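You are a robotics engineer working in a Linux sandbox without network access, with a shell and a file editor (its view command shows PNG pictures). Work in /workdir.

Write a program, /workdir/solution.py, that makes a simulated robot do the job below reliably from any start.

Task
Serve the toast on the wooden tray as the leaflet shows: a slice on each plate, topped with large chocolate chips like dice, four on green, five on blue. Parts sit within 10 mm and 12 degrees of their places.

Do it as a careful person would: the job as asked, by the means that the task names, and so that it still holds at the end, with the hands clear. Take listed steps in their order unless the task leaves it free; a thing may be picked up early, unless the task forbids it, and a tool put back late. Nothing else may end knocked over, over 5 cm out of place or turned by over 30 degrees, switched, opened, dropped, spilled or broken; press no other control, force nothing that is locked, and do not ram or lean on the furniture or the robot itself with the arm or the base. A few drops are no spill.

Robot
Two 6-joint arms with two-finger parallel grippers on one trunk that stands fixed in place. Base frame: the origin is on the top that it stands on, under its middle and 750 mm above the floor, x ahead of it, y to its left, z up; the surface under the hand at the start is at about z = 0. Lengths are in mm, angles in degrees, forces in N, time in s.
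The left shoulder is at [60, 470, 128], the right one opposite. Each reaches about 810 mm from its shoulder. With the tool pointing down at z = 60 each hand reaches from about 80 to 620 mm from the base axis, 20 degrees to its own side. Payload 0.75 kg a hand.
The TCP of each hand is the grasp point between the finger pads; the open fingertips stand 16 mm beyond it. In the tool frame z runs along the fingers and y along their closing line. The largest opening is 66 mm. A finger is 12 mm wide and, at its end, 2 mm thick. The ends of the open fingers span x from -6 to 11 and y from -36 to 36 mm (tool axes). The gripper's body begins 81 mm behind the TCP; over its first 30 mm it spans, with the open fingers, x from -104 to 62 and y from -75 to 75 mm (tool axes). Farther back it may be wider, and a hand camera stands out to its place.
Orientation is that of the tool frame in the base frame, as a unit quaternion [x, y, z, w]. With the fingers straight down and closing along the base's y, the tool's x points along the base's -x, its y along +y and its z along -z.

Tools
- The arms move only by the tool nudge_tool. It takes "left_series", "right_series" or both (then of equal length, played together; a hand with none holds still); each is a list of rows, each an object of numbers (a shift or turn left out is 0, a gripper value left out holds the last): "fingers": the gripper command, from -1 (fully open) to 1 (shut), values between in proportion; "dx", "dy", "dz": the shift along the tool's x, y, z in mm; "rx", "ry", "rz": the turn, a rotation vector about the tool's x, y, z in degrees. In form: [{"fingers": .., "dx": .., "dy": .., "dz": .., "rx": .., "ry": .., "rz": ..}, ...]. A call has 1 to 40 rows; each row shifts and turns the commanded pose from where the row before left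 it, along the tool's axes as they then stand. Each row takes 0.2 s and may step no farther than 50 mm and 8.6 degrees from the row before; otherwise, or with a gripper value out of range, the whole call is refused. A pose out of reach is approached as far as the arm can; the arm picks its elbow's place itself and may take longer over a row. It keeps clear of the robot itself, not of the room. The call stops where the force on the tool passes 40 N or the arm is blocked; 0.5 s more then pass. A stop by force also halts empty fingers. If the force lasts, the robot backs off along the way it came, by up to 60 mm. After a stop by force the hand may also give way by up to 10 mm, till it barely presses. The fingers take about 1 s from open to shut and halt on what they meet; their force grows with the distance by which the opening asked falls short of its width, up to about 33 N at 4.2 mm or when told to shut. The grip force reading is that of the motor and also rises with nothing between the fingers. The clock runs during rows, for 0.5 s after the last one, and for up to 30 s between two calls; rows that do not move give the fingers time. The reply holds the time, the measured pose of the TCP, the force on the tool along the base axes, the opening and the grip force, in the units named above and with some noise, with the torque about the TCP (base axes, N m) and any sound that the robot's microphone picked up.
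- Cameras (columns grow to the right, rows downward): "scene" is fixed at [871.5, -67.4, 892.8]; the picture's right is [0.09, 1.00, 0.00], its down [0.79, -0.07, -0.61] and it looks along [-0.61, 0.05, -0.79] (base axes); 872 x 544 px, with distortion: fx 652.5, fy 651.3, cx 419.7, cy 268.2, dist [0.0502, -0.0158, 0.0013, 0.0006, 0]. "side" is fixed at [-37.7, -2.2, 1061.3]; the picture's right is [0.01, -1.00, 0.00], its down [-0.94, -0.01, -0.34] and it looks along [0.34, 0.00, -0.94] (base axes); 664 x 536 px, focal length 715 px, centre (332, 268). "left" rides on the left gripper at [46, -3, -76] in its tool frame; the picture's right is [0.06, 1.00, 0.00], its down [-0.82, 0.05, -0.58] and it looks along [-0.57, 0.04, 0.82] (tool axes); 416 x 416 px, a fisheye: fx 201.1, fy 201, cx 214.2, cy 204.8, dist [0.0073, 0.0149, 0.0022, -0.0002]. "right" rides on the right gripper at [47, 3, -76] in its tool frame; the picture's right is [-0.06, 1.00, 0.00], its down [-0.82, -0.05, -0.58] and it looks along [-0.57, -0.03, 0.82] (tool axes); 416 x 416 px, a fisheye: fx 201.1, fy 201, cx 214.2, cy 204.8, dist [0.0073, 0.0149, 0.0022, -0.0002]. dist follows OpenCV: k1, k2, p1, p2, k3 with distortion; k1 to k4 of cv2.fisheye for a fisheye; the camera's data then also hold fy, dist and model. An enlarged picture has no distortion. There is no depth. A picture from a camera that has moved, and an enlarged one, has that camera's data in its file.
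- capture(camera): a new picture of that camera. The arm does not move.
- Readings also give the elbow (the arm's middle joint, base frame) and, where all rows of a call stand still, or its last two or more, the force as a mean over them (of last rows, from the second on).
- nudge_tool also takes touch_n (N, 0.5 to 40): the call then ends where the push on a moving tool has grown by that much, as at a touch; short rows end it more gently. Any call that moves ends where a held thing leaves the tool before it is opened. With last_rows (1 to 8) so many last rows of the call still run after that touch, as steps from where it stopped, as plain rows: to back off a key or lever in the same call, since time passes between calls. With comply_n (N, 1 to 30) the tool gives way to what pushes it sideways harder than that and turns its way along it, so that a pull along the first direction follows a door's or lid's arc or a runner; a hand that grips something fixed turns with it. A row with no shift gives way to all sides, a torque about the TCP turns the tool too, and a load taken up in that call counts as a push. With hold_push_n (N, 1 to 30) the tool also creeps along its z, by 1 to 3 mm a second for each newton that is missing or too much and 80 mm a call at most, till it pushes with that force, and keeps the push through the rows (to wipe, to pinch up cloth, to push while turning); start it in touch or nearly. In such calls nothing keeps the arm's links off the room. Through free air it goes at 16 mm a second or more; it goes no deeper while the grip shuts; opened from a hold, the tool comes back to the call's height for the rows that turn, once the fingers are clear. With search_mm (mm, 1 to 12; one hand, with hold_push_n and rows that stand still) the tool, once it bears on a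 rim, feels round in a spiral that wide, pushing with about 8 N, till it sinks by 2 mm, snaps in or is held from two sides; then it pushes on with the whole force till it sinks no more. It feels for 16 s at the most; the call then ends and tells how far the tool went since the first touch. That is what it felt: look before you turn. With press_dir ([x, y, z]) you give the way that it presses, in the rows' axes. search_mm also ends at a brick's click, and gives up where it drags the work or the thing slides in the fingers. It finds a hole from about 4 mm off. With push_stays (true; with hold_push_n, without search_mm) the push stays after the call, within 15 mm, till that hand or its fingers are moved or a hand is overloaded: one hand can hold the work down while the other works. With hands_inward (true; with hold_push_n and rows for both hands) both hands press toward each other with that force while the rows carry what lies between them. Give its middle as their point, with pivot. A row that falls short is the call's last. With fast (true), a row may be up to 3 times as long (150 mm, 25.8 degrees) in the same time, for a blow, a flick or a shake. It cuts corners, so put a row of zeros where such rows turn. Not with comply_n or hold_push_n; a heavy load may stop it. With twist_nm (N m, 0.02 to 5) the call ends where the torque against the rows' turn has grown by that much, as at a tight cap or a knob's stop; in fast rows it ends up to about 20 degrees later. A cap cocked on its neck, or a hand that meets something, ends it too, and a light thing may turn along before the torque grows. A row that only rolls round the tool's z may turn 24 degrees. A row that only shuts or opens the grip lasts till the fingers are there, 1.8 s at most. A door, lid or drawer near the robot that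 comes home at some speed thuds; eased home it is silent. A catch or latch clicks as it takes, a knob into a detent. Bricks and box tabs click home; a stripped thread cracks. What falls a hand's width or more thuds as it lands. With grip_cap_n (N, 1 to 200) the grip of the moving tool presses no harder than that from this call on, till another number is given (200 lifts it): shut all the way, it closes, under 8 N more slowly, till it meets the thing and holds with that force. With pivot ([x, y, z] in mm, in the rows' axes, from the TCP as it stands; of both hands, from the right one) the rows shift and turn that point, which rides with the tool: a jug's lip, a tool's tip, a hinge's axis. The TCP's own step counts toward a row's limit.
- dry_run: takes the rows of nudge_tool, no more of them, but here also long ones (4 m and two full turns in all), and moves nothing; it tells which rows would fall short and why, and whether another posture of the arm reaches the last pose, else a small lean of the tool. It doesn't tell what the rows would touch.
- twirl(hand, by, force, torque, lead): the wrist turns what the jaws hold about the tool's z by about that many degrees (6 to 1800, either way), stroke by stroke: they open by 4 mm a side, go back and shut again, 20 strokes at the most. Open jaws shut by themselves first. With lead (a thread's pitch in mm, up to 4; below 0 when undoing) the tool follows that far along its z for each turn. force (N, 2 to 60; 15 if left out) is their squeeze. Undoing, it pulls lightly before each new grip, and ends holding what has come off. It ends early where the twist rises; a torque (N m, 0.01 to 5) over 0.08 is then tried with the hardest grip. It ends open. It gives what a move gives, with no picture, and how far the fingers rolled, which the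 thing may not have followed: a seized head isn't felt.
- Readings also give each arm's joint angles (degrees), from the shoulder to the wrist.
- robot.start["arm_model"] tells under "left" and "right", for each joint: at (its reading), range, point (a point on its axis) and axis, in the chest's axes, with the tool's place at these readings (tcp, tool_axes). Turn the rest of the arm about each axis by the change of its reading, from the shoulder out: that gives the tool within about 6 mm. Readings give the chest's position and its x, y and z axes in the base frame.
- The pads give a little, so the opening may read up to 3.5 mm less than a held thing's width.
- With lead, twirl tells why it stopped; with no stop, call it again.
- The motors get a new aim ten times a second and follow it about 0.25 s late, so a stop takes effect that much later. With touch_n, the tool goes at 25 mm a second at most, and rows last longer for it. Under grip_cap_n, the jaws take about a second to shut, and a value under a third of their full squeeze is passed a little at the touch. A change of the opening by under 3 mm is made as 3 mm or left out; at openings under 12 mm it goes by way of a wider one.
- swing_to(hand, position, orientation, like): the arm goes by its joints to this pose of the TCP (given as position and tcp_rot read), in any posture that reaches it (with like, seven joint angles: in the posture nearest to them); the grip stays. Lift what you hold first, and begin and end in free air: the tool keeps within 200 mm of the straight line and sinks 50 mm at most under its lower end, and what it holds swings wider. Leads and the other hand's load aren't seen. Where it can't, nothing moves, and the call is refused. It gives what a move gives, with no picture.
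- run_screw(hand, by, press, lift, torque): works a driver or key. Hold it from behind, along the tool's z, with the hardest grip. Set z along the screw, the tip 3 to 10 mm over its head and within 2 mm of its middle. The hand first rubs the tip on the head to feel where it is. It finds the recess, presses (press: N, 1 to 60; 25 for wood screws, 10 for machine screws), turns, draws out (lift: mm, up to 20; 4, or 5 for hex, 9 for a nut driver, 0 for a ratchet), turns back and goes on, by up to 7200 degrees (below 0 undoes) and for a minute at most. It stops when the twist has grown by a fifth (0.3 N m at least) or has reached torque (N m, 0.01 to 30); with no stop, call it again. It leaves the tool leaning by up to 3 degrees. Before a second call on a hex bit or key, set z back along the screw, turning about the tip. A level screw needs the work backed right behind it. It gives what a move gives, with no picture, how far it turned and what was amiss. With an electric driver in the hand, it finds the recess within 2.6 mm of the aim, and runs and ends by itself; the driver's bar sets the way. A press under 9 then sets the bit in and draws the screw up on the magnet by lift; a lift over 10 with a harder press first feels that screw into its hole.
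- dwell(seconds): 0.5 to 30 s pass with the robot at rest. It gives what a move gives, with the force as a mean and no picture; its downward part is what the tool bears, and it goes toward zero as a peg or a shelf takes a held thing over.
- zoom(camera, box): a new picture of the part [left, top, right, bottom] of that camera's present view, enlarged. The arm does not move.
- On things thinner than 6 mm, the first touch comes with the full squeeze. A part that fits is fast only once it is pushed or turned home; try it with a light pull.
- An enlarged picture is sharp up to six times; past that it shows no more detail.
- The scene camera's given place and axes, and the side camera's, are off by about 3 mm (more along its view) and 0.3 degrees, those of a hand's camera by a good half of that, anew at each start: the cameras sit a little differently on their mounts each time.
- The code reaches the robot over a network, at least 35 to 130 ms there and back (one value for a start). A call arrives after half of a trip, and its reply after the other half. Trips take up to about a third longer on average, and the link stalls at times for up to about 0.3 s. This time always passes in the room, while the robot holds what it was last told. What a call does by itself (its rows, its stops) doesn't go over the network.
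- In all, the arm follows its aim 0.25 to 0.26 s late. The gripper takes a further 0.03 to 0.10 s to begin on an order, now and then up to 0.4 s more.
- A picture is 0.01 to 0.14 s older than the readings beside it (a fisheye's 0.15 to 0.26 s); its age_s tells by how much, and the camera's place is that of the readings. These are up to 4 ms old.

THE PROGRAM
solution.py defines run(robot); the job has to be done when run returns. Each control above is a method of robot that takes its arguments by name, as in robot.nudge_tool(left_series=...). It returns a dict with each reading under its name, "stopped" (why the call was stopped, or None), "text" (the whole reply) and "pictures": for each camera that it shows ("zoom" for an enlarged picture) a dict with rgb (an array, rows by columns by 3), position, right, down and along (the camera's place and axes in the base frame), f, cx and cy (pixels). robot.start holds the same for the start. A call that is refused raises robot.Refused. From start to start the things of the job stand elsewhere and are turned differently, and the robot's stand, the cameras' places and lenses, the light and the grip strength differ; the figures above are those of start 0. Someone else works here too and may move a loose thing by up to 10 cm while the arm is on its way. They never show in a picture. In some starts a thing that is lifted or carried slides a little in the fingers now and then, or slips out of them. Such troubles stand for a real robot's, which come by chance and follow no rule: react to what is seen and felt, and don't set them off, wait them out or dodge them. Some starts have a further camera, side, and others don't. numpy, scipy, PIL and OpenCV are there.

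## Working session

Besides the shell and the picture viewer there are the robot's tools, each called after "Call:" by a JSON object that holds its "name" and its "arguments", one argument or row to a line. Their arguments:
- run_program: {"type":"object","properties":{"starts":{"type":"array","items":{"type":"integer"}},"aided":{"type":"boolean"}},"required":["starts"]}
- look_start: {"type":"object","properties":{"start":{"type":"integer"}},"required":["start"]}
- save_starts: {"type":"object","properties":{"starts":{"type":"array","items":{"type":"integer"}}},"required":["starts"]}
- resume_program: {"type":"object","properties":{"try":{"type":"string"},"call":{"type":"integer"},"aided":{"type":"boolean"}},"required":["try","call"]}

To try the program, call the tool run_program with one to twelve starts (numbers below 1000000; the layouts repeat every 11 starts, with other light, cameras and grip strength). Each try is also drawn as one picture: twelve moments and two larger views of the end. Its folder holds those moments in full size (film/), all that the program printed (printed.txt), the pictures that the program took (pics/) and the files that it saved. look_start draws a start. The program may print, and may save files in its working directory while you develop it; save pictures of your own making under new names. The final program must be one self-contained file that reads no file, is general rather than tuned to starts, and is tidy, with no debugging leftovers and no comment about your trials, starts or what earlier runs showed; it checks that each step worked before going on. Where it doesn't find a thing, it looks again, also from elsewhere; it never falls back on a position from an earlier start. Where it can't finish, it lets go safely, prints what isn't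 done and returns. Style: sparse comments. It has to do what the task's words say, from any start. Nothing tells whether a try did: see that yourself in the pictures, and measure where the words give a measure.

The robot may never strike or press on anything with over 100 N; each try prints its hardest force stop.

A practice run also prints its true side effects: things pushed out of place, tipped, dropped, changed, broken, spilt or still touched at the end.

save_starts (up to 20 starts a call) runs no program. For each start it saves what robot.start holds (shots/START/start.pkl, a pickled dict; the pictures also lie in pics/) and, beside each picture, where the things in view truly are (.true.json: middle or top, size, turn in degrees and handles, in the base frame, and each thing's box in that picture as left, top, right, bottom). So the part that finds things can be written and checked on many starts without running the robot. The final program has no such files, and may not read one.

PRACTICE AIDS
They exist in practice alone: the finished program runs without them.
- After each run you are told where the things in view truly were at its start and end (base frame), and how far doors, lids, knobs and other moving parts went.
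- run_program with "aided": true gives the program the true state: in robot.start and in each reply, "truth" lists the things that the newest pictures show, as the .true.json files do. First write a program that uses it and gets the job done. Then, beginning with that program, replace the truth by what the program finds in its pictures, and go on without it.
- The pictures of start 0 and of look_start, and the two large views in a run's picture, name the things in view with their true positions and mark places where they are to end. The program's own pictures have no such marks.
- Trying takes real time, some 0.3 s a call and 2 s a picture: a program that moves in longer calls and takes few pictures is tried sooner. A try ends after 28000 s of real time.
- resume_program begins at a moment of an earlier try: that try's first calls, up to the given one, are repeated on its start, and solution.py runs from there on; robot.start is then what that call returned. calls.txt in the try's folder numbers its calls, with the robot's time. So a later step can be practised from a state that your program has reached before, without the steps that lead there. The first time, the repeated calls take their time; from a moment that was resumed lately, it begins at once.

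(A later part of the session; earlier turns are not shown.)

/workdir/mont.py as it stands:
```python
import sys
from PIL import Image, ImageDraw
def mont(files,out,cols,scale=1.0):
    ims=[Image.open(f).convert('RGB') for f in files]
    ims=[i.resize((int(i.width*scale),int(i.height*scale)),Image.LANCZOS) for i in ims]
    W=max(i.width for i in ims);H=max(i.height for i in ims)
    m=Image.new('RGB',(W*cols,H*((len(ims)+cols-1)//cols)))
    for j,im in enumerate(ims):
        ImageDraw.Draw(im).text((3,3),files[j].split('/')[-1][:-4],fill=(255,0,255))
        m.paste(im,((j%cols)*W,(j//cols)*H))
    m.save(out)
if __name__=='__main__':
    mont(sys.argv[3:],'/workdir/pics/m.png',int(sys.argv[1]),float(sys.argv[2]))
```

View /workdir/pics/m.png

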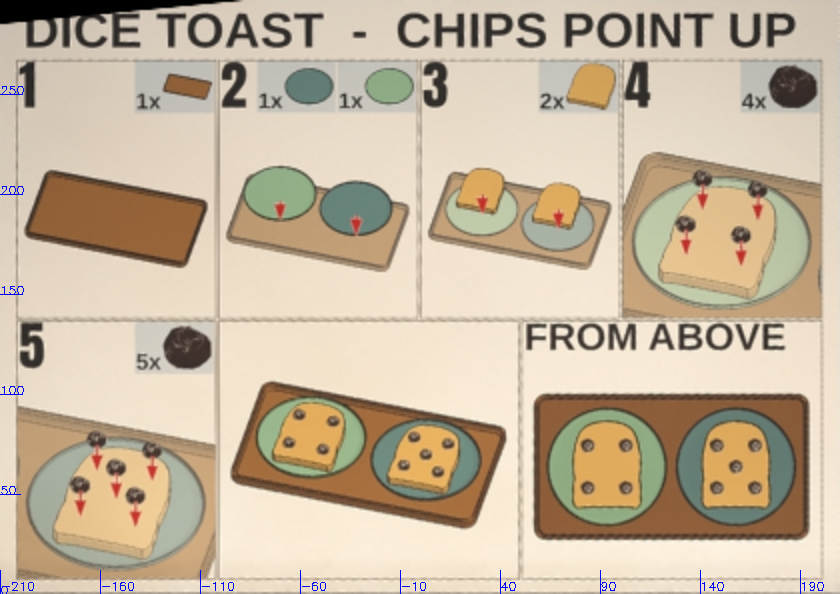

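```bash
cd /workdir && ls . dev src && cat dev/kin.py dev/vis.py dev/base.py dev/wd.py
```

```text
.:
dev
mont.py
pics
rect.py
runs
shots
solution.py
src
start0

dev:
an1.py
an2.py
an3.py
an4.py
base.py
chk0.py
cmds005.pkl
col.py
fit005.pkl
fr.py
kin.py
shape.py
vis.py
wd.py

src:
UP,FORE,HAND=305.9,300.,199.7
BEND=11.31
LIM=np.array([[-175,175],[-104,70],[2,178],[-175,175],[-105,126],[-175,175]],float)
SHO={'left':np.array([60,470,128.]),'right':np.array([60,-470,128.])}
def canon(h,q):
    q=np.array(q)[[0,1,3,4,5,6]]
    return q*([-1,1,1,-1,1,-1] if h=='left' else 1)
def frames(h,q):
    R0=Rz(q[0]); S=SHO[h]; E=S+R0@Ry(q[1]+BEND)[:,2]*UP; R2=R0@Ry(q[1]+q[2]); W=E+R2[:,2]*FORE
    R3=R2@Rz(q[3]); R4=R3@Ry(q[4]); R=R4@Rz(q[5]); p=W+R[:,2]*HAND
    return p,R,np.array([S,S,E,W,W,W]),np.array([[0,0,1],R0[:,1],R0[:,1],R2[:,2],R3[:,1],R[:,2]])
def fk(h,q): return frames(h,q)[:2]
def ik(h,p,R,near):
    d=p-R[:,2]*HAND-SHO[h]; a=np.degrees(np.arctan2(d[1],d[0])); r=np.hypot(*d[:2]); D=np.linalg.norm(d)
    c=(D*D-UP*UP-FORE*FORE)/(2*UP*FORE)
    if abs(c)>1: return None
    e=np.arccos(c); s=np.degrees(np.arctan2(r,d[2])-np.arctan2(FORE*np.sin(e),UP+FORE*c))-BEND; e=np.degrees(e)+BEND
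    M=(Rz(a)@Ry(s+e)).T@R
    w=np.degrees([np.arctan2(M[1,2],M[0,2]),np.arccos(np.clip(M[2,2],-1,1)),np.arctan2(M[2,1],-M[2,0])])
    o=[np.r_[a,s,e,w],np.r_[a,s,e,w[0]+180,-w[1],w[2]+180]]
    o=[near+(q-near+180)%360-180 for q in o]
    return min(o,key=lambda q:abs(q-near).sum())
import numpy as np, cv2
from scipy.spatial.transform import Rotation as Ro
np.set_printoptions(precision=1, suppress=True, linewidth=200)
def Rz(a):
    c,s=np.cos(np.radians(a)),np.sin(np.radians(a)); return np.array([[c,-s,0],[s,c,0],[0,0,1.]])
def Ry(a):
    c,s=np.cos(np.radians(a)),np.sin(np.radians(a)); return np.array([[c,0,s],[0,1.,0],[-s,0,c]])
def Rx(a):
    c,s=np.cos(np.radians(a)),np.sin(np.radians(a)); return np.array([[1.,0,0],[0,c,-s],[0,s,c]])
def rv(R): return Ro.from_matrix(R).as_rotvec(degrees=True)
def vr(v): return cv2.Rodrigues(np.radians(np.asarray(v,float)))[0]
def ring(r,z,n=72):
    a=np.linspace(0,2*np.pi,n,endpoint=False); return np.c_[r*np.cos(a),r*np.sin(a),np.full(n,z)]
def rrect(a,b,r,z):
    p=ring(r,z,32)@Rz(180/32).T; return p+np.sign(p)*[a-r,b-r,0]
def tray(zt=15.5,ins=3,r=15,e=0): return np.vstack([rrect(172.5+e,92.5+e,r,zt),rrect(172.5-ins,92.5-ins,r-ins,0)])
SH=dict(tray=tray(),plate=np.vstack([ring(75,17.5),ring(50,0)]),dish=np.vstack([ring(82,30),ring(68,3)]))
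class View:
    def __init__(s,pic):
        s.pic=pic; s.rgb=pic['rgb'].astype(np.float32); s.C=np.array(pic['position']); s.R=np.c_[pic['right'],pic['down'],pic['along']]
        u,_,v=np.linalg.svd(s.R); s.R=u@v
        L=np.log(cv2.GaussianBlur(s.rgb,(0,0),0.7)+8)
        g=L[...,1]-(L[...,0]+L[...,2])/2; w=(L[...,0]-L[...,2])/2
        s.lum=L.mean(2)
        m=(s.lum>4.4)&(abs(g)<.1)&(abs(w)<.2)
        if m.sum()>500: g=g-np.median(g[m]); w=w-np.median(w[m])
        s.g,s.w=g,w
        s.F=dict(plate=np.clip(g-.6*np.maximum(w,0),-.1,.2)/.12,tray=np.clip(w,-.1,.45)/.3,dish=np.clip(w,0,1)/.6)
        s.ok=cv2.erode((s.rgb.max(2)>55).astype(np.float32),np.ones((3,3)))
    def pix(s,d):
        p=s.pic; m=p.get('model'); k=p.get('dist')
        if m=='fisheye':
            r=np.hypot(d[:,0],d[:,1])+1e-9; t=np.arctan2(r,d[:,2]); t2=t*t
            x=d[:,:2]*(t*(1+t2*(k[0]+t2*(k[1]+t2*(k[2]+t2*k[3]))))/r)[:,None]
        else:
            x=d[:,:2]/np.maximum(d[:,2:],1e-3)
            if m:
                a,b=x.T; r=np.minimum(a*a+b*b,2); q=1+r*(k[0]+r*(k[1]+r*k[4]))
                x=np.c_[a*q+2*k[2]*a*b+k[3]*(r+2*a*a),b*q+k[2]*(r+2*b*b)+2*k[3]*a*b]
        return x*[p['f'],p.get('fy',p['f'])]+[p['cx'],p['cy']]
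def outline(P,step=4):
    """P in the camera's frame -> samples"""
    u=P/np.linalg.norm(P,axis=1)[:,None]; ax=u.mean(0)
    for i in range(60):
        ax/=np.linalg.norm(ax); d=u@ax; j=d.argmin()
        if d[j]>.15: break
        ax=ax+.1*u[j]
    e1=np.cross(ax,[0,1,0] if abs(ax[1])<.9 else [1,0,0]); e1/=np.linalg.norm(e1); e2=np.cross(ax,e1)
    G=(np.c_[u@e1,u@e2]/np.maximum(u@ax,.02)[:,None]).astype(np.float32)
    h=cv2.convexHull(G*1000,returnPoints=False)[:,0]
    V=P[np.r_[h,h[0]]]; T=np.diff(V,axis=0); l=np.linalg.norm(T,axis=1); c=np.r_[0,np.cumsum(l)]
    t=np.arange(step/2,c[-1],step); i=np.searchsorted(c,t)-1
    return V[i]+T[i]*((t-c[i])/l[i])[:,None],T[i]/l[i][:,None]
def edges(v,P,feat,reach):
    X,T=outline(P)
    u=v.pix(X); t=v.pix(X+.1*T)-u; t/=np.linalg.norm(t,axis=1)[:,None]+1e-12; n=np.c_[t[:,1],-t[:,0]]
    k=3 if reach>4 else 2
    s=np.arange(-reach-k-1,reach+k+1.1,.5)
    U=(u[:,None]+s[None,:,None]*n[:,None]).astype(np.float32)
    get=lambda im: cv2.remap(im,U[...,0],U[...,1],cv2.INTER_LINEAR)
    f=get(v.F[feat]); ok=get(v.ok)
    K=2*k; ker=np.r_[np.ones(K),0,-np.ones(K)]/K
    if reach<=4: ker=-np.arange(-K,K+1)*np.exp(-(np.arange(-K,K+1)/2.)**2/2); ker/=ker[ker>0].sum()
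    st=cv2.filter2D(f,-1,ker[None].astype(np.float32),borderType=cv2.BORDER_REPLICATE)
    okk=cv2.erode(ok,np.ones((1,2*K+1)))>.99
    sc=np.where(okk&(abs(s)<=reach),np.minimum(st,1.5)*(1-.3*abs(s)/reach),0)
    j=sc.argmax(1); r=np.arange(len(j)); good=sc[r,j]>.35
    j=np.clip(j,3,len(s)-4)
    j=j+np.argmax(np.stack([st[r,j+d] for d in (-2,-1,0,1,2)],1),1)-2
    a,b,c=st[r,j-1],st[r,j],st[r,j+1]
    off=s[j]+.5*np.clip((a-c)/(2*np.minimum(a-2*b+c,-1e-6)),-1,1)
    return X[good],n[good],(u+off[:,None]*n)[good],u
def fitcam(v,tcp,objs,x=None,reaches=(25,18,12,8,4,3,3),sig=(8,8,8,4,4,4)):
    x=np.zeros(6) if x is None else x.copy()
    def cam(x):
        D=vr(x[3:]); return tcp+x[:3]+D@(v.C-tcp),D@v.R
    for reach in reaches:
        C,R=cam(x); E=[]
        for P,feat in objs:
            X,n,t,u=edges(v,(P-C)@R,feat,reach); E.append((X@R.T+C,n,t))
        X,n,t=[np.vstack(e) for e in zip(*E)]
        def res(x):
            C,R=cam(x); return ((v.pix((X-C)@R)-t)*n).sum(1)
        for it in range(4):
            r=res(x); J=np.stack([(res(x+e*.01)-r)/.01 for e in np.eye(6)],1)
            c=max(reach/4,.6); w=1/(1+(r/c)**2)**2/c**2/4
            H=J.T@(J*w[:,None])+np.diag(1/np.array(sig)**2.)
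            x=x-np.linalg.solve(H,J.T@(w*r)+x/np.array(sig)**2)
    r=res(x)
    return x,np.linalg.inv(H),r,t,cam(x)
def objects(truth,SH=SH):
    o=[]
    for t in truth:
        for k in SH:
            if k in t['name']:
                P=SH[k]*([83/82,81/82,1] if k=='dish' else 1)
                o.append((P@Rz(t['yaw']).T+[*t['centre'][:2],0],k))
    return o
import numpy as np, cv2, time, pickle
from scipy.spatial.transform import Rotation as Ro
np.set_printoptions(precision=1, suppress=True, linewidth=200)
def Rz(a):
    c,s=np.cos(np.radians(a)),np.sin(np.radians(a)); return np.array([[c,-s,0],[s,c,0],[0,0,1.]])
def Ry(a):
    c,s=np.cos(np.radians(a)),np.sin(np.radians(a)); return np.array([[c,0,s],[0,1.,0],[-s,0,c]])
def Rx(a):
    c,s=np.cos(np.radians(a)),np.sin(np.radians(a)); return np.array([[1.,0,0],[0,c,-s],[0,s,c]])
def rv(R): return Ro.from_matrix(R).as_rotvec(degrees=True)
def vr(v): return Ro.from_rotvec(v,degrees=True).as_matrix()
DOWN=Ry(180)
class A:
    def __init__(s,robot,h):
        s.robot,s.h=robot,h; s.read(robot.start); s.cp,s.cR=s.p.copy(),s.R.copy(); s.log=[]
    def read(s,r):
        s.r=r; s.p=np.array(r[s.h+'_position']); s.R=Ro.from_quat(r[s.h+'_tcp_rot']).as_matrix(); s.q=np.array(r[s.h+'_joint angles'])
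    def go(s,p,R=None,step=40,rs=7,f=None,**kw):
        p=np.array(p,float); R=s.cR if R is None else R
        w=rv(s.cR.T@R); n=int(max(1,np.ceil(np.linalg.norm(p-s.cp)/step),np.ceil(np.linalg.norm(w)/rs)))
        rows=[];Rc=s.cR
        for i in range(n):
            d=Rc.T@(p-s.cp)/n; rows.append(dict(dx=d[0],dy=d[1],dz=d[2],rx=w[0]/n,ry=w[1]/n,rz=w[2]/n)); Rc=Rc@vr(w/n)
            rows[-1]={k:float(v) for k,v in rows[-1].items()}
        if f is not None: rows[0]['fingers']=f
        for k in range(0,n,40):
            r=s.robot.nudge_tool(**{s.h+'_series':rows[k:k+40]},**kw)
        s.read(r); s.cp,s.cR=p,R
        print(s.h,'cmd',p,'err',s.p-p,rv(s.R@R.T),'q',s.q,'F',r[s.h+'_wrist_force'],'op',r[s.h+'_opening'],r['stopped'] or '',r['time_s'])
        return r
    def snap(s):
        r=s.robot.capture(camera=s.h); s.log.append(dict(h=s.h,pic=r['pictures'][s.h],p=s.p,R=s.R,q=s.q,op=s.r[s.h+'_opening'],truth=r.get('truth')))
import faulthandler
faulthandler.dump_traceback_later(900, exit=True)
```

```bash
cd /workdir && cat dev/an3.py && cat solution.py | head -80 && cat shots/0/pics/*scene.true.json | head -80
```

```text
import sys,pickle; sys.path.insert(0,'dev')
from vis import *
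exec(open('dev/kin.py').read())
res=pickle.load(open('dev/fit005.pkl','rb'))
def feats(h,e):
    p,R,P,A=frames(h,e['q']); rad=np.pi/180
    J=np.vstack([np.cross(A,p-P).T*rad,A.T])
    m=[(P[1]+P[2])/2,(P[2]+P[3])/2,P[3]+R[:,2]*90]; ms=[.8,.8,.9]
    tau=np.array([sum(ms[k]*np.cross(m[k]-P[j],[0,0,-9.8])@A[j] for k in range([0,0,1,2,2,2][j],3)) for j in range(6)])/1000
    tw=lambda c,Rr: np.block([[Rr,np.cross(Rr.T,p-c).T*rad],[np.zeros((3,3)),Rr]])
    cam=p+R@[46,0,-76]
    ln=np.vstack([np.c_[(P[2]-P[1])/UP,A[3],A[5]],np.zeros((3,3))])
    return dict(off=J,grav=J*tau,mount=tw(cam,R),base=tw(SHO[h],np.eye(3)),ln=ln,back=J*np.sign(e['qc']-e['q0']),sg=J*np.tanh(tau/.05),scale=J*(e['q']-[0,0,90,0,90,0])/90,tcp=tw(p,np.eye(3)),
      yawf=tw(p,Rz(e['q'][0])),tool=tw(p,R)),tau
PR=dict(off=[3]*6,grav=[0,.5,.5,2,2,0],mount=[2,2,2,.2,.2,.2],base=[3,3,3,.5,.5,.5],ln=[2]*3,back=[.3]*6,sg=[0,0,0,.5,.5,0],scale=[1]*6,tcp=[5,5,5,3,3,3],yawf=[5,5,5,3,3,3],tool=[5,5,5,3,3,3])
if __name__=='__main__':
  for keys in (['off','mount'],['off','mount','grav'],['off','mount','grav','base'],['off','mount','grav','back'],['off','mount','grav','scale'],['off','mount','grav','ln'],['off','mount','grav','sg'],['tcp','mount'],['yawf','mount'],list(PR)[:8]):
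    print(keys); sig=np.concatenate([PR[k] for k in keys]); tot=[]
    for (s,h),o in res.items():
        o=[e for e in o if e['n']>100 and e['med']<.45]
        F=[np.hstack([feats(h,e)[0][k] for k in keys])*sig for e in o]
        W=[np.linalg.inv(e['S']+np.diag([.5,.5,.5,.15,.15,.15])**2) for e in o]; wt=np.ones(len(o))
        for it in range(6):
            th=np.linalg.solve(sum(k*f.T@w@f for k,f,w in zip(wt,F,W))+np.eye(len(sig)),sum(k*f.T@w@e['x'] for k,f,w,e in zip(wt,F,W,o)))
            r=np.array([e['x']-f@th for f,e in zip(F,o)]); chi=np.array([a@w@a for a,w in zip(r,W)]); wt=1/(1+chi/20)
        tot.append(np.median(chi))
        if len(keys)==3 and keys[-1]=='grav' or len(keys)>7: print('  ',s,h,len(o),'res',(np.median(abs(r),0)*1.5).round(2).tolist(),(th*sig).round(1)[:18])
    print('   chi',np.round(tot,1))
import faulthandler
faulthandler.dump_traceback_later(900, exit=True)
import numpy as np, cv2, time, pickle
from scipy.spatial.transform import Rotation as Ro
np.set_printoptions(precision=1, suppress=True, linewidth=200)
def Rz(a):
    c,s=np.cos(np.radians(a)),np.sin(np.radians(a)); return np.array([[c,-s,0],[s,c,0],[0,0,1.]])
def Ry(a):
    c,s=np.cos(np.radians(a)),np.sin(np.radians(a)); return np.array([[c,0,s],[0,1.,0],[-s,0,c]])
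def Rx(a):
    c,s=np.cos(np.radians(a)),np.sin(np.radians(a)); return np.array([[1.,0,0],[0,c,-s],[0,s,c]])
def rv(R): return Ro.from_matrix(R).as_rotvec(degrees=True)
def vr(v): return Ro.from_rotvec(v,degrees=True).as_matrix()
DOWN=Ry(180)
class A:
    def __init__(s,robot,h):
        s.robot,s.h=robot,h; s.read(robot.start); s.cp,s.cR=s.p.copy(),s.R.copy(); s.log=[]
    def read(s,r):
        s.r=r; s.p=np.array(r[s.h+'_position']); s.R=Ro.from_quat(r[s.h+'_tcp_rot']).as_matrix(); s.q=np.array(r[s.h+'_joint angles'])
    def go(s,p,R=None,step=40,rs=7,f=None,**kw):
        p=np.array(p,float); R=s.cR if R is None else R
        w=rv(s.cR.T@R); n=int(max(1,np.ceil(np.linalg.norm(p-s.cp)/step),np.ceil(np.linalg.norm(w)/rs)))
        rows=[];Rc=s.cR
        for i in range(n):
            d=Rc.T@(p-s.cp)/n; rows.append(dict(dx=d[0],dy=d[1],dz=d[2],rx=w[0]/n,ry=w[1]/n,rz=w[2]/n)); Rc=Rc@vr(w/n)
            rows[-1]={k:float(v) for k,v in rows[-1].items()}
        if f is not None: rows[0]['fingers']=f
        for k in range(0,n,40):
            r=s.robot.nudge_tool(**{s.h+'_series':rows[k:k+40]},**kw)
        s.read(r); s.cp,s.cR=p,R

        return r
    def snap(s):
        r=s.robot.capture(camera=s.h); s.log.append(dict(h=s.h,pic=r['pictures'][s.h],p=s.p,R=s.R,q=s.q,op=s.r[s.h+'_opening'],truth=r.get('truth')))
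UP,FORE,HAND=305.9,300.,199.7
BEND=11.31
LIM=np.array([[-175,175],[-104,70],[2,178],[-175,175],[-105,126],[-175,175]],float)
SHO={'left':np.array([60,470,128.]),'right':np.array([60,-470,128.])}
def canon(h,q):
    q=np.array(q)[[0,1,3,4,5,6]]
    return q*([-1,1,1,-1,1,-1] if h=='left' else 1)
def frames(h,q):
    R0=Rz(q[0]); S=SHO[h]; E=S+R0@Ry(q[1]+BEND)[:,2]*UP; R2=R0@Ry(q[1]+q[2]); W=E+R2[:,2]*FORE
    R3=R2@Rz(q[3]); R4=R3@Ry(q[4]); R=R4@Rz(q[5]); p=W+R[:,2]*HAND
    return p,R,np.array([S,S,E,W,W,W]),np.array([[0,0,1],R0[:,1],R0[:,1],R2[:,2],R3[:,1],R[:,2]])
def fk(h,q): return frames(h,q)[:2]
def ik(h,p,R,near):
    d=p-R[:,2]*HAND-SHO[h]; a=np.degrees(np.arctan2(d[1],d[0])); r=np.hypot(*d[:2]); D=np.linalg.norm(d)
    c=(D*D-UP*UP-FORE*FORE)/(2*UP*FORE)
    if abs(c)>1: return None
    e=np.arccos(c); s=np.degrees(np.arctan2(r,d[2])-np.arctan2(FORE*np.sin(e),UP+FORE*c))-BEND; e=np.degrees(e)+BEND
    M=(Rz(a)@Ry(s+e)).T@R
    w=np.degrees([np.arctan2(M[1,2],M[0,2]),np.arccos(np.clip(M[2,2],-1,1)),np.arctan2(M[2,1],-M[2,0])])
    o=[np.r_[a,s,e,w],np.r_[a,s,e,w[0]+180,-w[1],w[2]+180]]
    o=[near+(q-near+180)%360-180 for q in o]
    return min(o,key=lambda q:abs(q-near).sum())
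def proj(p,P):
    d=np.array(P,float)-p['position']; z=d@p['along']
    return np.array([p['cx']+p['f']*(d@p['right'])/z,p['cy']+p['f']*(d@p['down'])/z]), z
def run(robot):
    rng=np.random.default_rng(1); fr=[]; Q={}; AR={}; pics=[]
    def goq(h,q,n=None,**kw):
        a=AR[h]; qc=Q[h]; rows=[]
        n=n or int(max(1,np.ceil(abs(q-qc).sum()/8),np.ceil(abs(q-qc)[:3].sum()/4.5)))
        for i in range(1,n+1):
            p,R=fk(h,qc+(q-qc)*i/n); d=a.cR.T@(p-a.cp); w=rv(a.cR.T@R); a.cp,a.cR=p,R
            rows.append(dict(zip(['dx','dy','dz','rx','ry','rz'],map(float,np.r_[d,w])),**kw))
        for k in range(0,n,40): r=robot.nudge_tool(**{h+'_series':rows[k:k+40]})
        a.read(r); fr.append(dict(h=h,q0=qc,q=q,qm=canon(h,a.q),p=a.p,R=a.R,F=r[h+'_wrist_force'],stop=r['stopped'],t=r['time_s'],n=n)); Q[h]=q
        if r['stopped']: print(r['stopped'])
    def go(h,P,R,**kw): goq(h,ik(h,np.array(P,float),R,Q[h]),**kw)
    for h,sg in (('left',1),('right',-1)):
        a=AR[h]=A(robot,h); a.cR=DOWN; P=np.array([330,sg*420,260.])
        a.go(P,DOWN); print('before swing',a.p-P,rv(a.R@DOWN.T))
        t=time.time(); r=robot.swing_to(hand=h,position=P.tolist(),orientation=[0,1,0,0]); a.read(r); print('after swing',a.p-P,rv(a.R@DOWN.T),r['time_s'],time.time()-t, r['text'][-150:])
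        Q[h]=ik(h,P,DOWN,canon(h,a.q))
    for h,sg in (('left',1),('right',-1)):
        home=Q[h].copy()
        for P,lean in ([(250,200,200),0],[(300,0,120),15],[(330,-60,120),25],[(200,0,120),40],[(200,250,170),0]):
            P=np.array(P)*[1,sg,1]; az=np.degrees(np.arctan2(*(P-SHO[h])[1::-1]))
{"time_s": 0.0, "things": [{"name": "wooden tray", "centre": [255.0, 17.0, 9.0], "size": [345.0, 185.0, 17.0], "yaw": 22.0, "tilt": 0, "foot_top_z": [0.0, 17.0], "box": [349, 215, 541, 409]}, {"name": "green plate", "centre": [122.0, 290.0, 10.0], "size": [150.0, 150.0, 19.0], "yaw": 72.0, "tilt": 0, "foot_top_z": [0.0, 19.0], "box": [541, 196, 627, 260]}, {"name": "toast slice", "centre": [349.0, 329.0, 67.0], "size": [86.0, 110.0, 12.0], "yaw": -109.0, "tilt": 90, "foot_top_z": [12.0, 122.0], "box": [615, 290, 685, 334]}, {"name": "large chocolate chip", "centre": [478.0, -306.0, 10.0], "size": [17.0, 16.0, 11.0], "yaw": -107.0, "tilt": 0, "foot_top_z": [4.0, 15.0], "box": [221, 442, 233, 455]}, {"name": "large chocolate chip", "centre": [516.0, -292.0, 10.0], "size": [17.0, 16.0, 11.0], "yaw": -60.0, "tilt": 0, "foot_top_z": [4.0, 15.0], "box": [229, 468, 242, 480]}, {"name": "large chocolate chip", "centre": [529.0, -254.0, 10.0], "size": [17.0, 16.0, 11.0], "yaw": -13.0, "tilt": 0, "foot_top_z": [4.0, 15.0], "box": [257, 474, 270, 488]}, {"name": "large chocolate chip", "centre": [507.0, -219.0, 10.0], "size": [17.0, 16.0, 11.0], "yaw": 34.0, "tilt": 0, "foot_top_z": [4.0, 15.0], "box": [283, 456, 295, 468]}, {"name": "blue plate", "centre": [201.0, -276.0, 10.0], "size": [150.0, 150.0, 19.0], "yaw": 52.0, "tilt": 0, "foot_top_z": [0.0, 19.0], "box": [214, 250, 306, 323]}, {"name": "toast slice", "centre": [398.0, 312.0, 67.0], "size": [86.0, 110.0, 12.0], "yaw": -109.0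, "tilt": 90, "foot_top_z": [12.0, 122.0], "box": [613, 318, 685, 372]}, {"name": "large chocolate chip", "centre": [466.0, -215.0, 10.0], "size": [17.0, 16.0, 11.0], "yaw": 81.0, "tilt": 0, "foot_top_z": [4.0, 15.0], "box": [287, 429, 299, 440]}, {"name": "large chocolate chip", "centre": [438.0, -244.0, 10.0], "size": [17.0, 16.0, 11.0], "yaw": 128.0, "tilt": 0, "foot_top_z": [4.0, 15.0], "box": [267, 412, 279, 424]}, {"name": "large chocolate chip", "centre": [443.0, -285.0, 10.0], "size": [17.0, 16.0, 11.0], "yaw": 175.0, "tilt": 0, "foot_top_z": [4.0, 15.0], "box": [238, 418, 251, 430]}, {"name": "large chocolate chip", "centre": [492.0, -273.0, 10.0], "size": [17.0, 16.0, 11.0], "yaw": -138.0, "tilt": 0, "foot_top_z": [4.0, 15.0], "box": [244, 449, 256, 463]}, {"name": "large chocolate chip", "centre": [472.0, -246.0, 10.0], "size": [17.0, 16.0, 11.0], "yaw": -91.0, "tilt": 0, "foot_top_z": [4.0, 15.0], "box": [265, 435, 277, 447]}, {"name": "wide yellow dish", "centre": [482.0, -259.0, 16.0], "size": [166.0, 162.0, 31.0], "yaw": -107.0, "tilt": 0, "foot_top_z": [0.0, 31.0], "box": [195, 387, 318, 504]}, {"name": "leaflet", "centre": [569.0, 83.0, 133.0], "size": [420.0, 193.0, 265.0], "yaw": -91.0, "tilt": 0, "foot_top_z": [0.0, 265.0], "box": [337, 411, 759, 552]}]}
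```

View /workdir/start0/pics/000_scene.png

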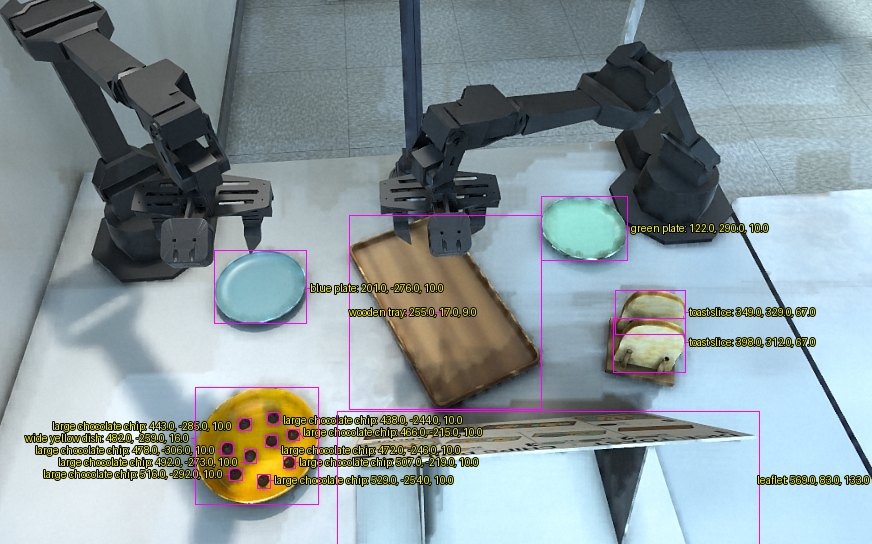

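```bash
cd /workdir && python3 mont.py 4 0.5 $(for i in 1 2 3 4 5 6 7 8 9 10 11 12; do echo shots/$i/pics/000_scene.png; done) && python3 - <<'E'
import pickle,json,glob
import numpy as np
for s in range(20):
    d=pickle.load(open(f'shots/{s}/start.pkl','rb'))
    th={}
    for f in glob.glob(f'shots/{s}/pics/*.true.json'):
        for t in json.load(open(f))['things']:
            if 'chip' in t['name']: continue
            th[(t['name'],tuple(t['centre']))]=t
    print(s,list(d['pictures']),' '.join(f"{k[0].split()[0][:3]}{k[0].split()[-1][:1]}({k[1][0]:.0f},{k[1][1]:.0f},{t['yaw']:.0f})" for k,t in sorted(th.items())), 'L',np.round(d['left_position']).tolist(),'R',np.round(d['right_position']).tolist())
E
```

```text
0 ['scene', 'right', 'left', 'side'] blup(201,-276,52) grep(122,290,72) leal(569,83,-91) toas(349,329,-109) toas(398,312,-109) widd(482,-259,-107) woot(255,17,22) L [288.0, 2.0, 207.0] R [321.0, -268.0, 261.0]
1 ['scene', 'right', 'left', 'side'] blup(148,-307,-19) grep(158,305,86) leal(569,142,-92) toas(351,328,-94) toas(403,325,-94) woos(377,327,-94) woot(281,12,83) L [350.0, 38.0, 207.0] R [275.0, -223.0, 298.0]
2 ['scene', 'right', 'left', 'side'] blup(150,-197,11) grep(172,271,-28) toas(374,240,-90) toas(426,239,-90) widd(497,-375,-115) woos(400,239,-90) woot(287,28,177) L [395.0, 471.0, 203.0] R [253.0, -374.0, 339.0]
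3 ['scene', 'right', 'left', 'side'] blup(278,-294,-94) grep(208,301,-27) toas(404,253,-122) toas(448,225,-122) widd(478,-271,-102) woos(426,239,-122) woot(260,-45,4) L [288.0, -5.0, 207.0] R [350.0, -459.0, 231.0]
4 ['scene', 'right', 'left', 'side'] blup(242,-360,-67) grep(206,325,-108) toas(399,173,-104) toas(450,161,-104) widd(457,-321,-84) woos(424,167,-104) woot(273,-42,-170) L [395.0, 471.0, 203.0] R [248.0, -371.0, 309.0]
5 ['scene', 'right', 'left', 'side'] blup(166,-261,12) grep(179,287,-48) toas(413,270,-106) toas(463,256,-106) widd(439,-389,-90) woos(438,263,-106) woot(269,9,-15) L [395.0, 470.0, 203.0] R [324.0, -426.0, 334.0]
6 ['scene', 'right', 'left', 'side'] blup(263,-298,-131) grep(163,277,115) toas(431,204,-94) toas(483,200,-94) widd(481,-380,-79) woos(457,202,-94) woot(274,-12,1) L [396.0, 469.0, 240.0] R [402.0, -428.0, 245.0]
7 ['scene', 'right', 'left', 'side'] blup(147,-254,90) grep(214,306,174) toas(377,262,-84) toas(428,268,-84) widd(448,-286,-89) woos(403,265,-84) woot(286,20,174) L [287.0, 15.0, 207.0] R [395.0, -440.0, 281.0]
8 ['scene', 'right', 'left', 'side'] blup(123,-274,179) grep(18,178,-17) leal(572,28,-90) toas(334,283,-94) toas(386,280,-94) widd(362,-290,-81) woot(245,0,-90) L [288.0, -10.0, 206.0] R [324.0, -400.0, 270.0]
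9 ['scene', 'right', 'left', 'side'] blup(62,-269,97) grep(222,350,-117) toas(372,300,-85) toas(424,304,-85) widd(379,-348,-70) woos(398,302,-85) woot(242,9,90) L [396.0, 470.0, 267.0] R [406.0, -431.0, 273.0]
10 ['scene', 'right', 'left', 'side'] blup(243,-429,-146) grep(173,266,-68) toas(408,273,-107) toas(458,258,-107) widd(501,-343,-119) woos(433,266,-107) woot(266,-14,21) L [395.0, 471.0, 203.0] R [308.0, -414.0, 298.0]
11 ['scene', 'right', 'left', 'side'] blup(201,-276,52) grep(122,290,72) leal(569,83,-91) toas(349,329,-109) toas(398,312,-109) woos(373,320,-109) woot(255,17,22) L [351.0, 37.0, 207.0] R [299.0, -342.0, 327.0]
12 ['scene', 'right', 'left', 'side'] blup(148,-307,-19) grep(158,305,86) leal(569,142,-92) toas(351,328,-94) toas(403,325,-94) woos(377,326,-94) woot(281,12,83) L [349.0, 49.0, 208.0] R [308.0, -283.0, 265.0]
13 ['scene', 'right', 'left', 'side'] blup(150,-197,11) grep(172,271,-28) leal(634,-11,-90) toas(374,240,-90) toas(426,239,-90) woos(400,239,-90) woot(287,28,177) L [288.0, -13.0, 207.0] R [306.0, -476.0, 314.0]
14 ['scene', 'right', 'left', 'side'] blup(278,-294,-94) grep(208,301,-27) toas(404,253,-122) toas(448,225,-122) widd(478,-271,-102) woos(426,239,-122) woot(260,-45,4) L [288.0, 14.0, 207.0] R [320.0, -416.0, 246.0]
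15 ['scene', 'right', 'left', 'side'] blup(242,-360,-67) grep(206,325,-108) toas(399,173,-104) toas(450,161,-104) widd(457,-321,-84) woos(424,167,-104) woot(273,-42,-170) L [396.0, 471.0, 232.0] R [354.0, -480.0, 237.0]
16 ['scene', 'right', 'left', 'side'] blup(166,-261,12) grep(179,287,-48) leal(616,-14,-89) toas(413,270,-106) toas(463,256,-106) widd(439,-389,-90) woot(269,9,-15) L [288.0, -7.0, 208.0] R [276.0, -359.0, 231.0]
17 ['scene', 'right', 'left', 'side'] blup(263,-298,-131) grep(163,277,115) toas(431,204,-94) toas(483,200,-94) widd(481,-380,-79) woos(457,202,-94) woot(274,-12,1) L [395.0, 469.0, 203.0] R [322.0, -374.0, 312.0]
18 ['scene', 'right', 'left', 'side'] blup(147,-254,90) grep(214,306,174) toas(377,262,-84) toas(428,268,-84) widd(448,-286,-89) woos(403,265,-84) woot(286,20,174) L [395.0, 469.0, 203.0] R [315.0, -355.0, 334.0]
19 ['scene', 'right', 'left', 'side'] blup(123,-274,179) grep(18,178,-17) toas(334,283,-94) toas(386,280,-94) widd(362,-290,-81) woos(360,281,-94) woot(245,0,-90) L [396.0, 470.0, 275.0] R [301.0, -335.0, 282.0]
```

View /workdir/pics/m.png

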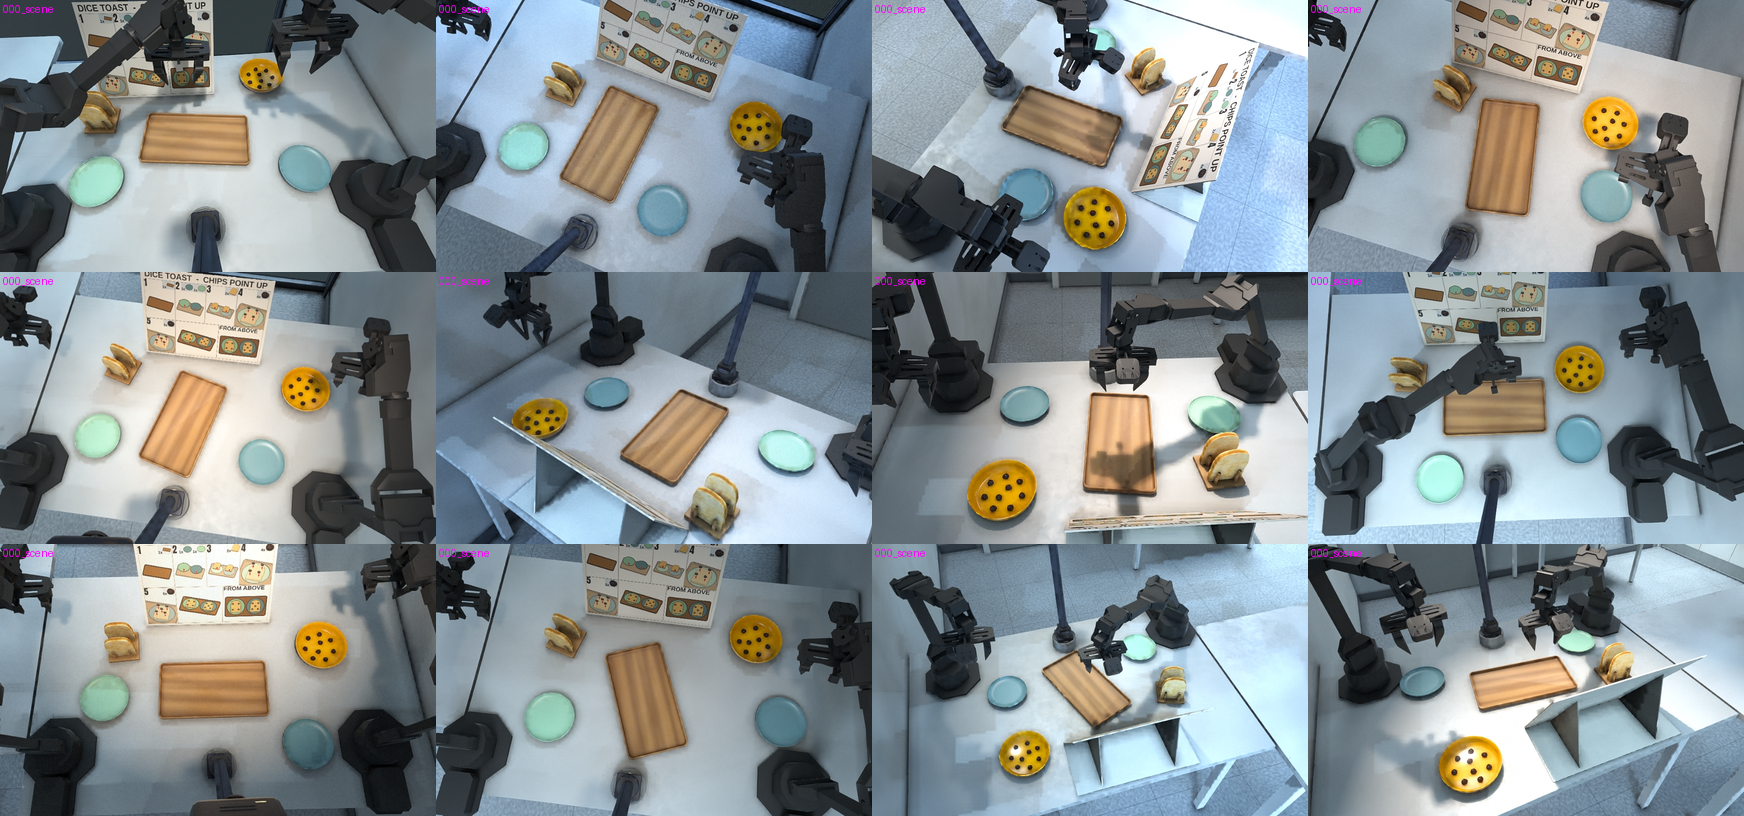

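```bash
cd /workdir && python3 - <<'E'
import pickle,numpy as np,cv2
L=pickle.load(open('runs/004_start5/log.pkl','rb'))
print(type(L),len(L)); 
L=L if isinstance(L,list) else sum(L.values(),[])
print({k:v for k,v in L[0]['pic'].items() if k!='rgb'})
ims=[e['pic']['rgb'] for e in L]
idx=[0,2,4,6,8,10,12,14,18,22,26,30]
im=np.vstack([np.hstack([ims[i] for i in idx[k:k+4]]) for k in (0,4,8)])
cv2.imwrite('pics/m.png',im[...,::-1])
d=pickle.load(open('shots/3/start.pkl','rb'))
print({k:(v if k not in('pictures','text','arm_model') else '') for k,v in d.items()})
E
```

```text
<class 'dict'> 2Traceback (most recent call last):
  File "<stdin>", line 4, in <module>
TypeError: can only concatenate list (not "dict") to list
```

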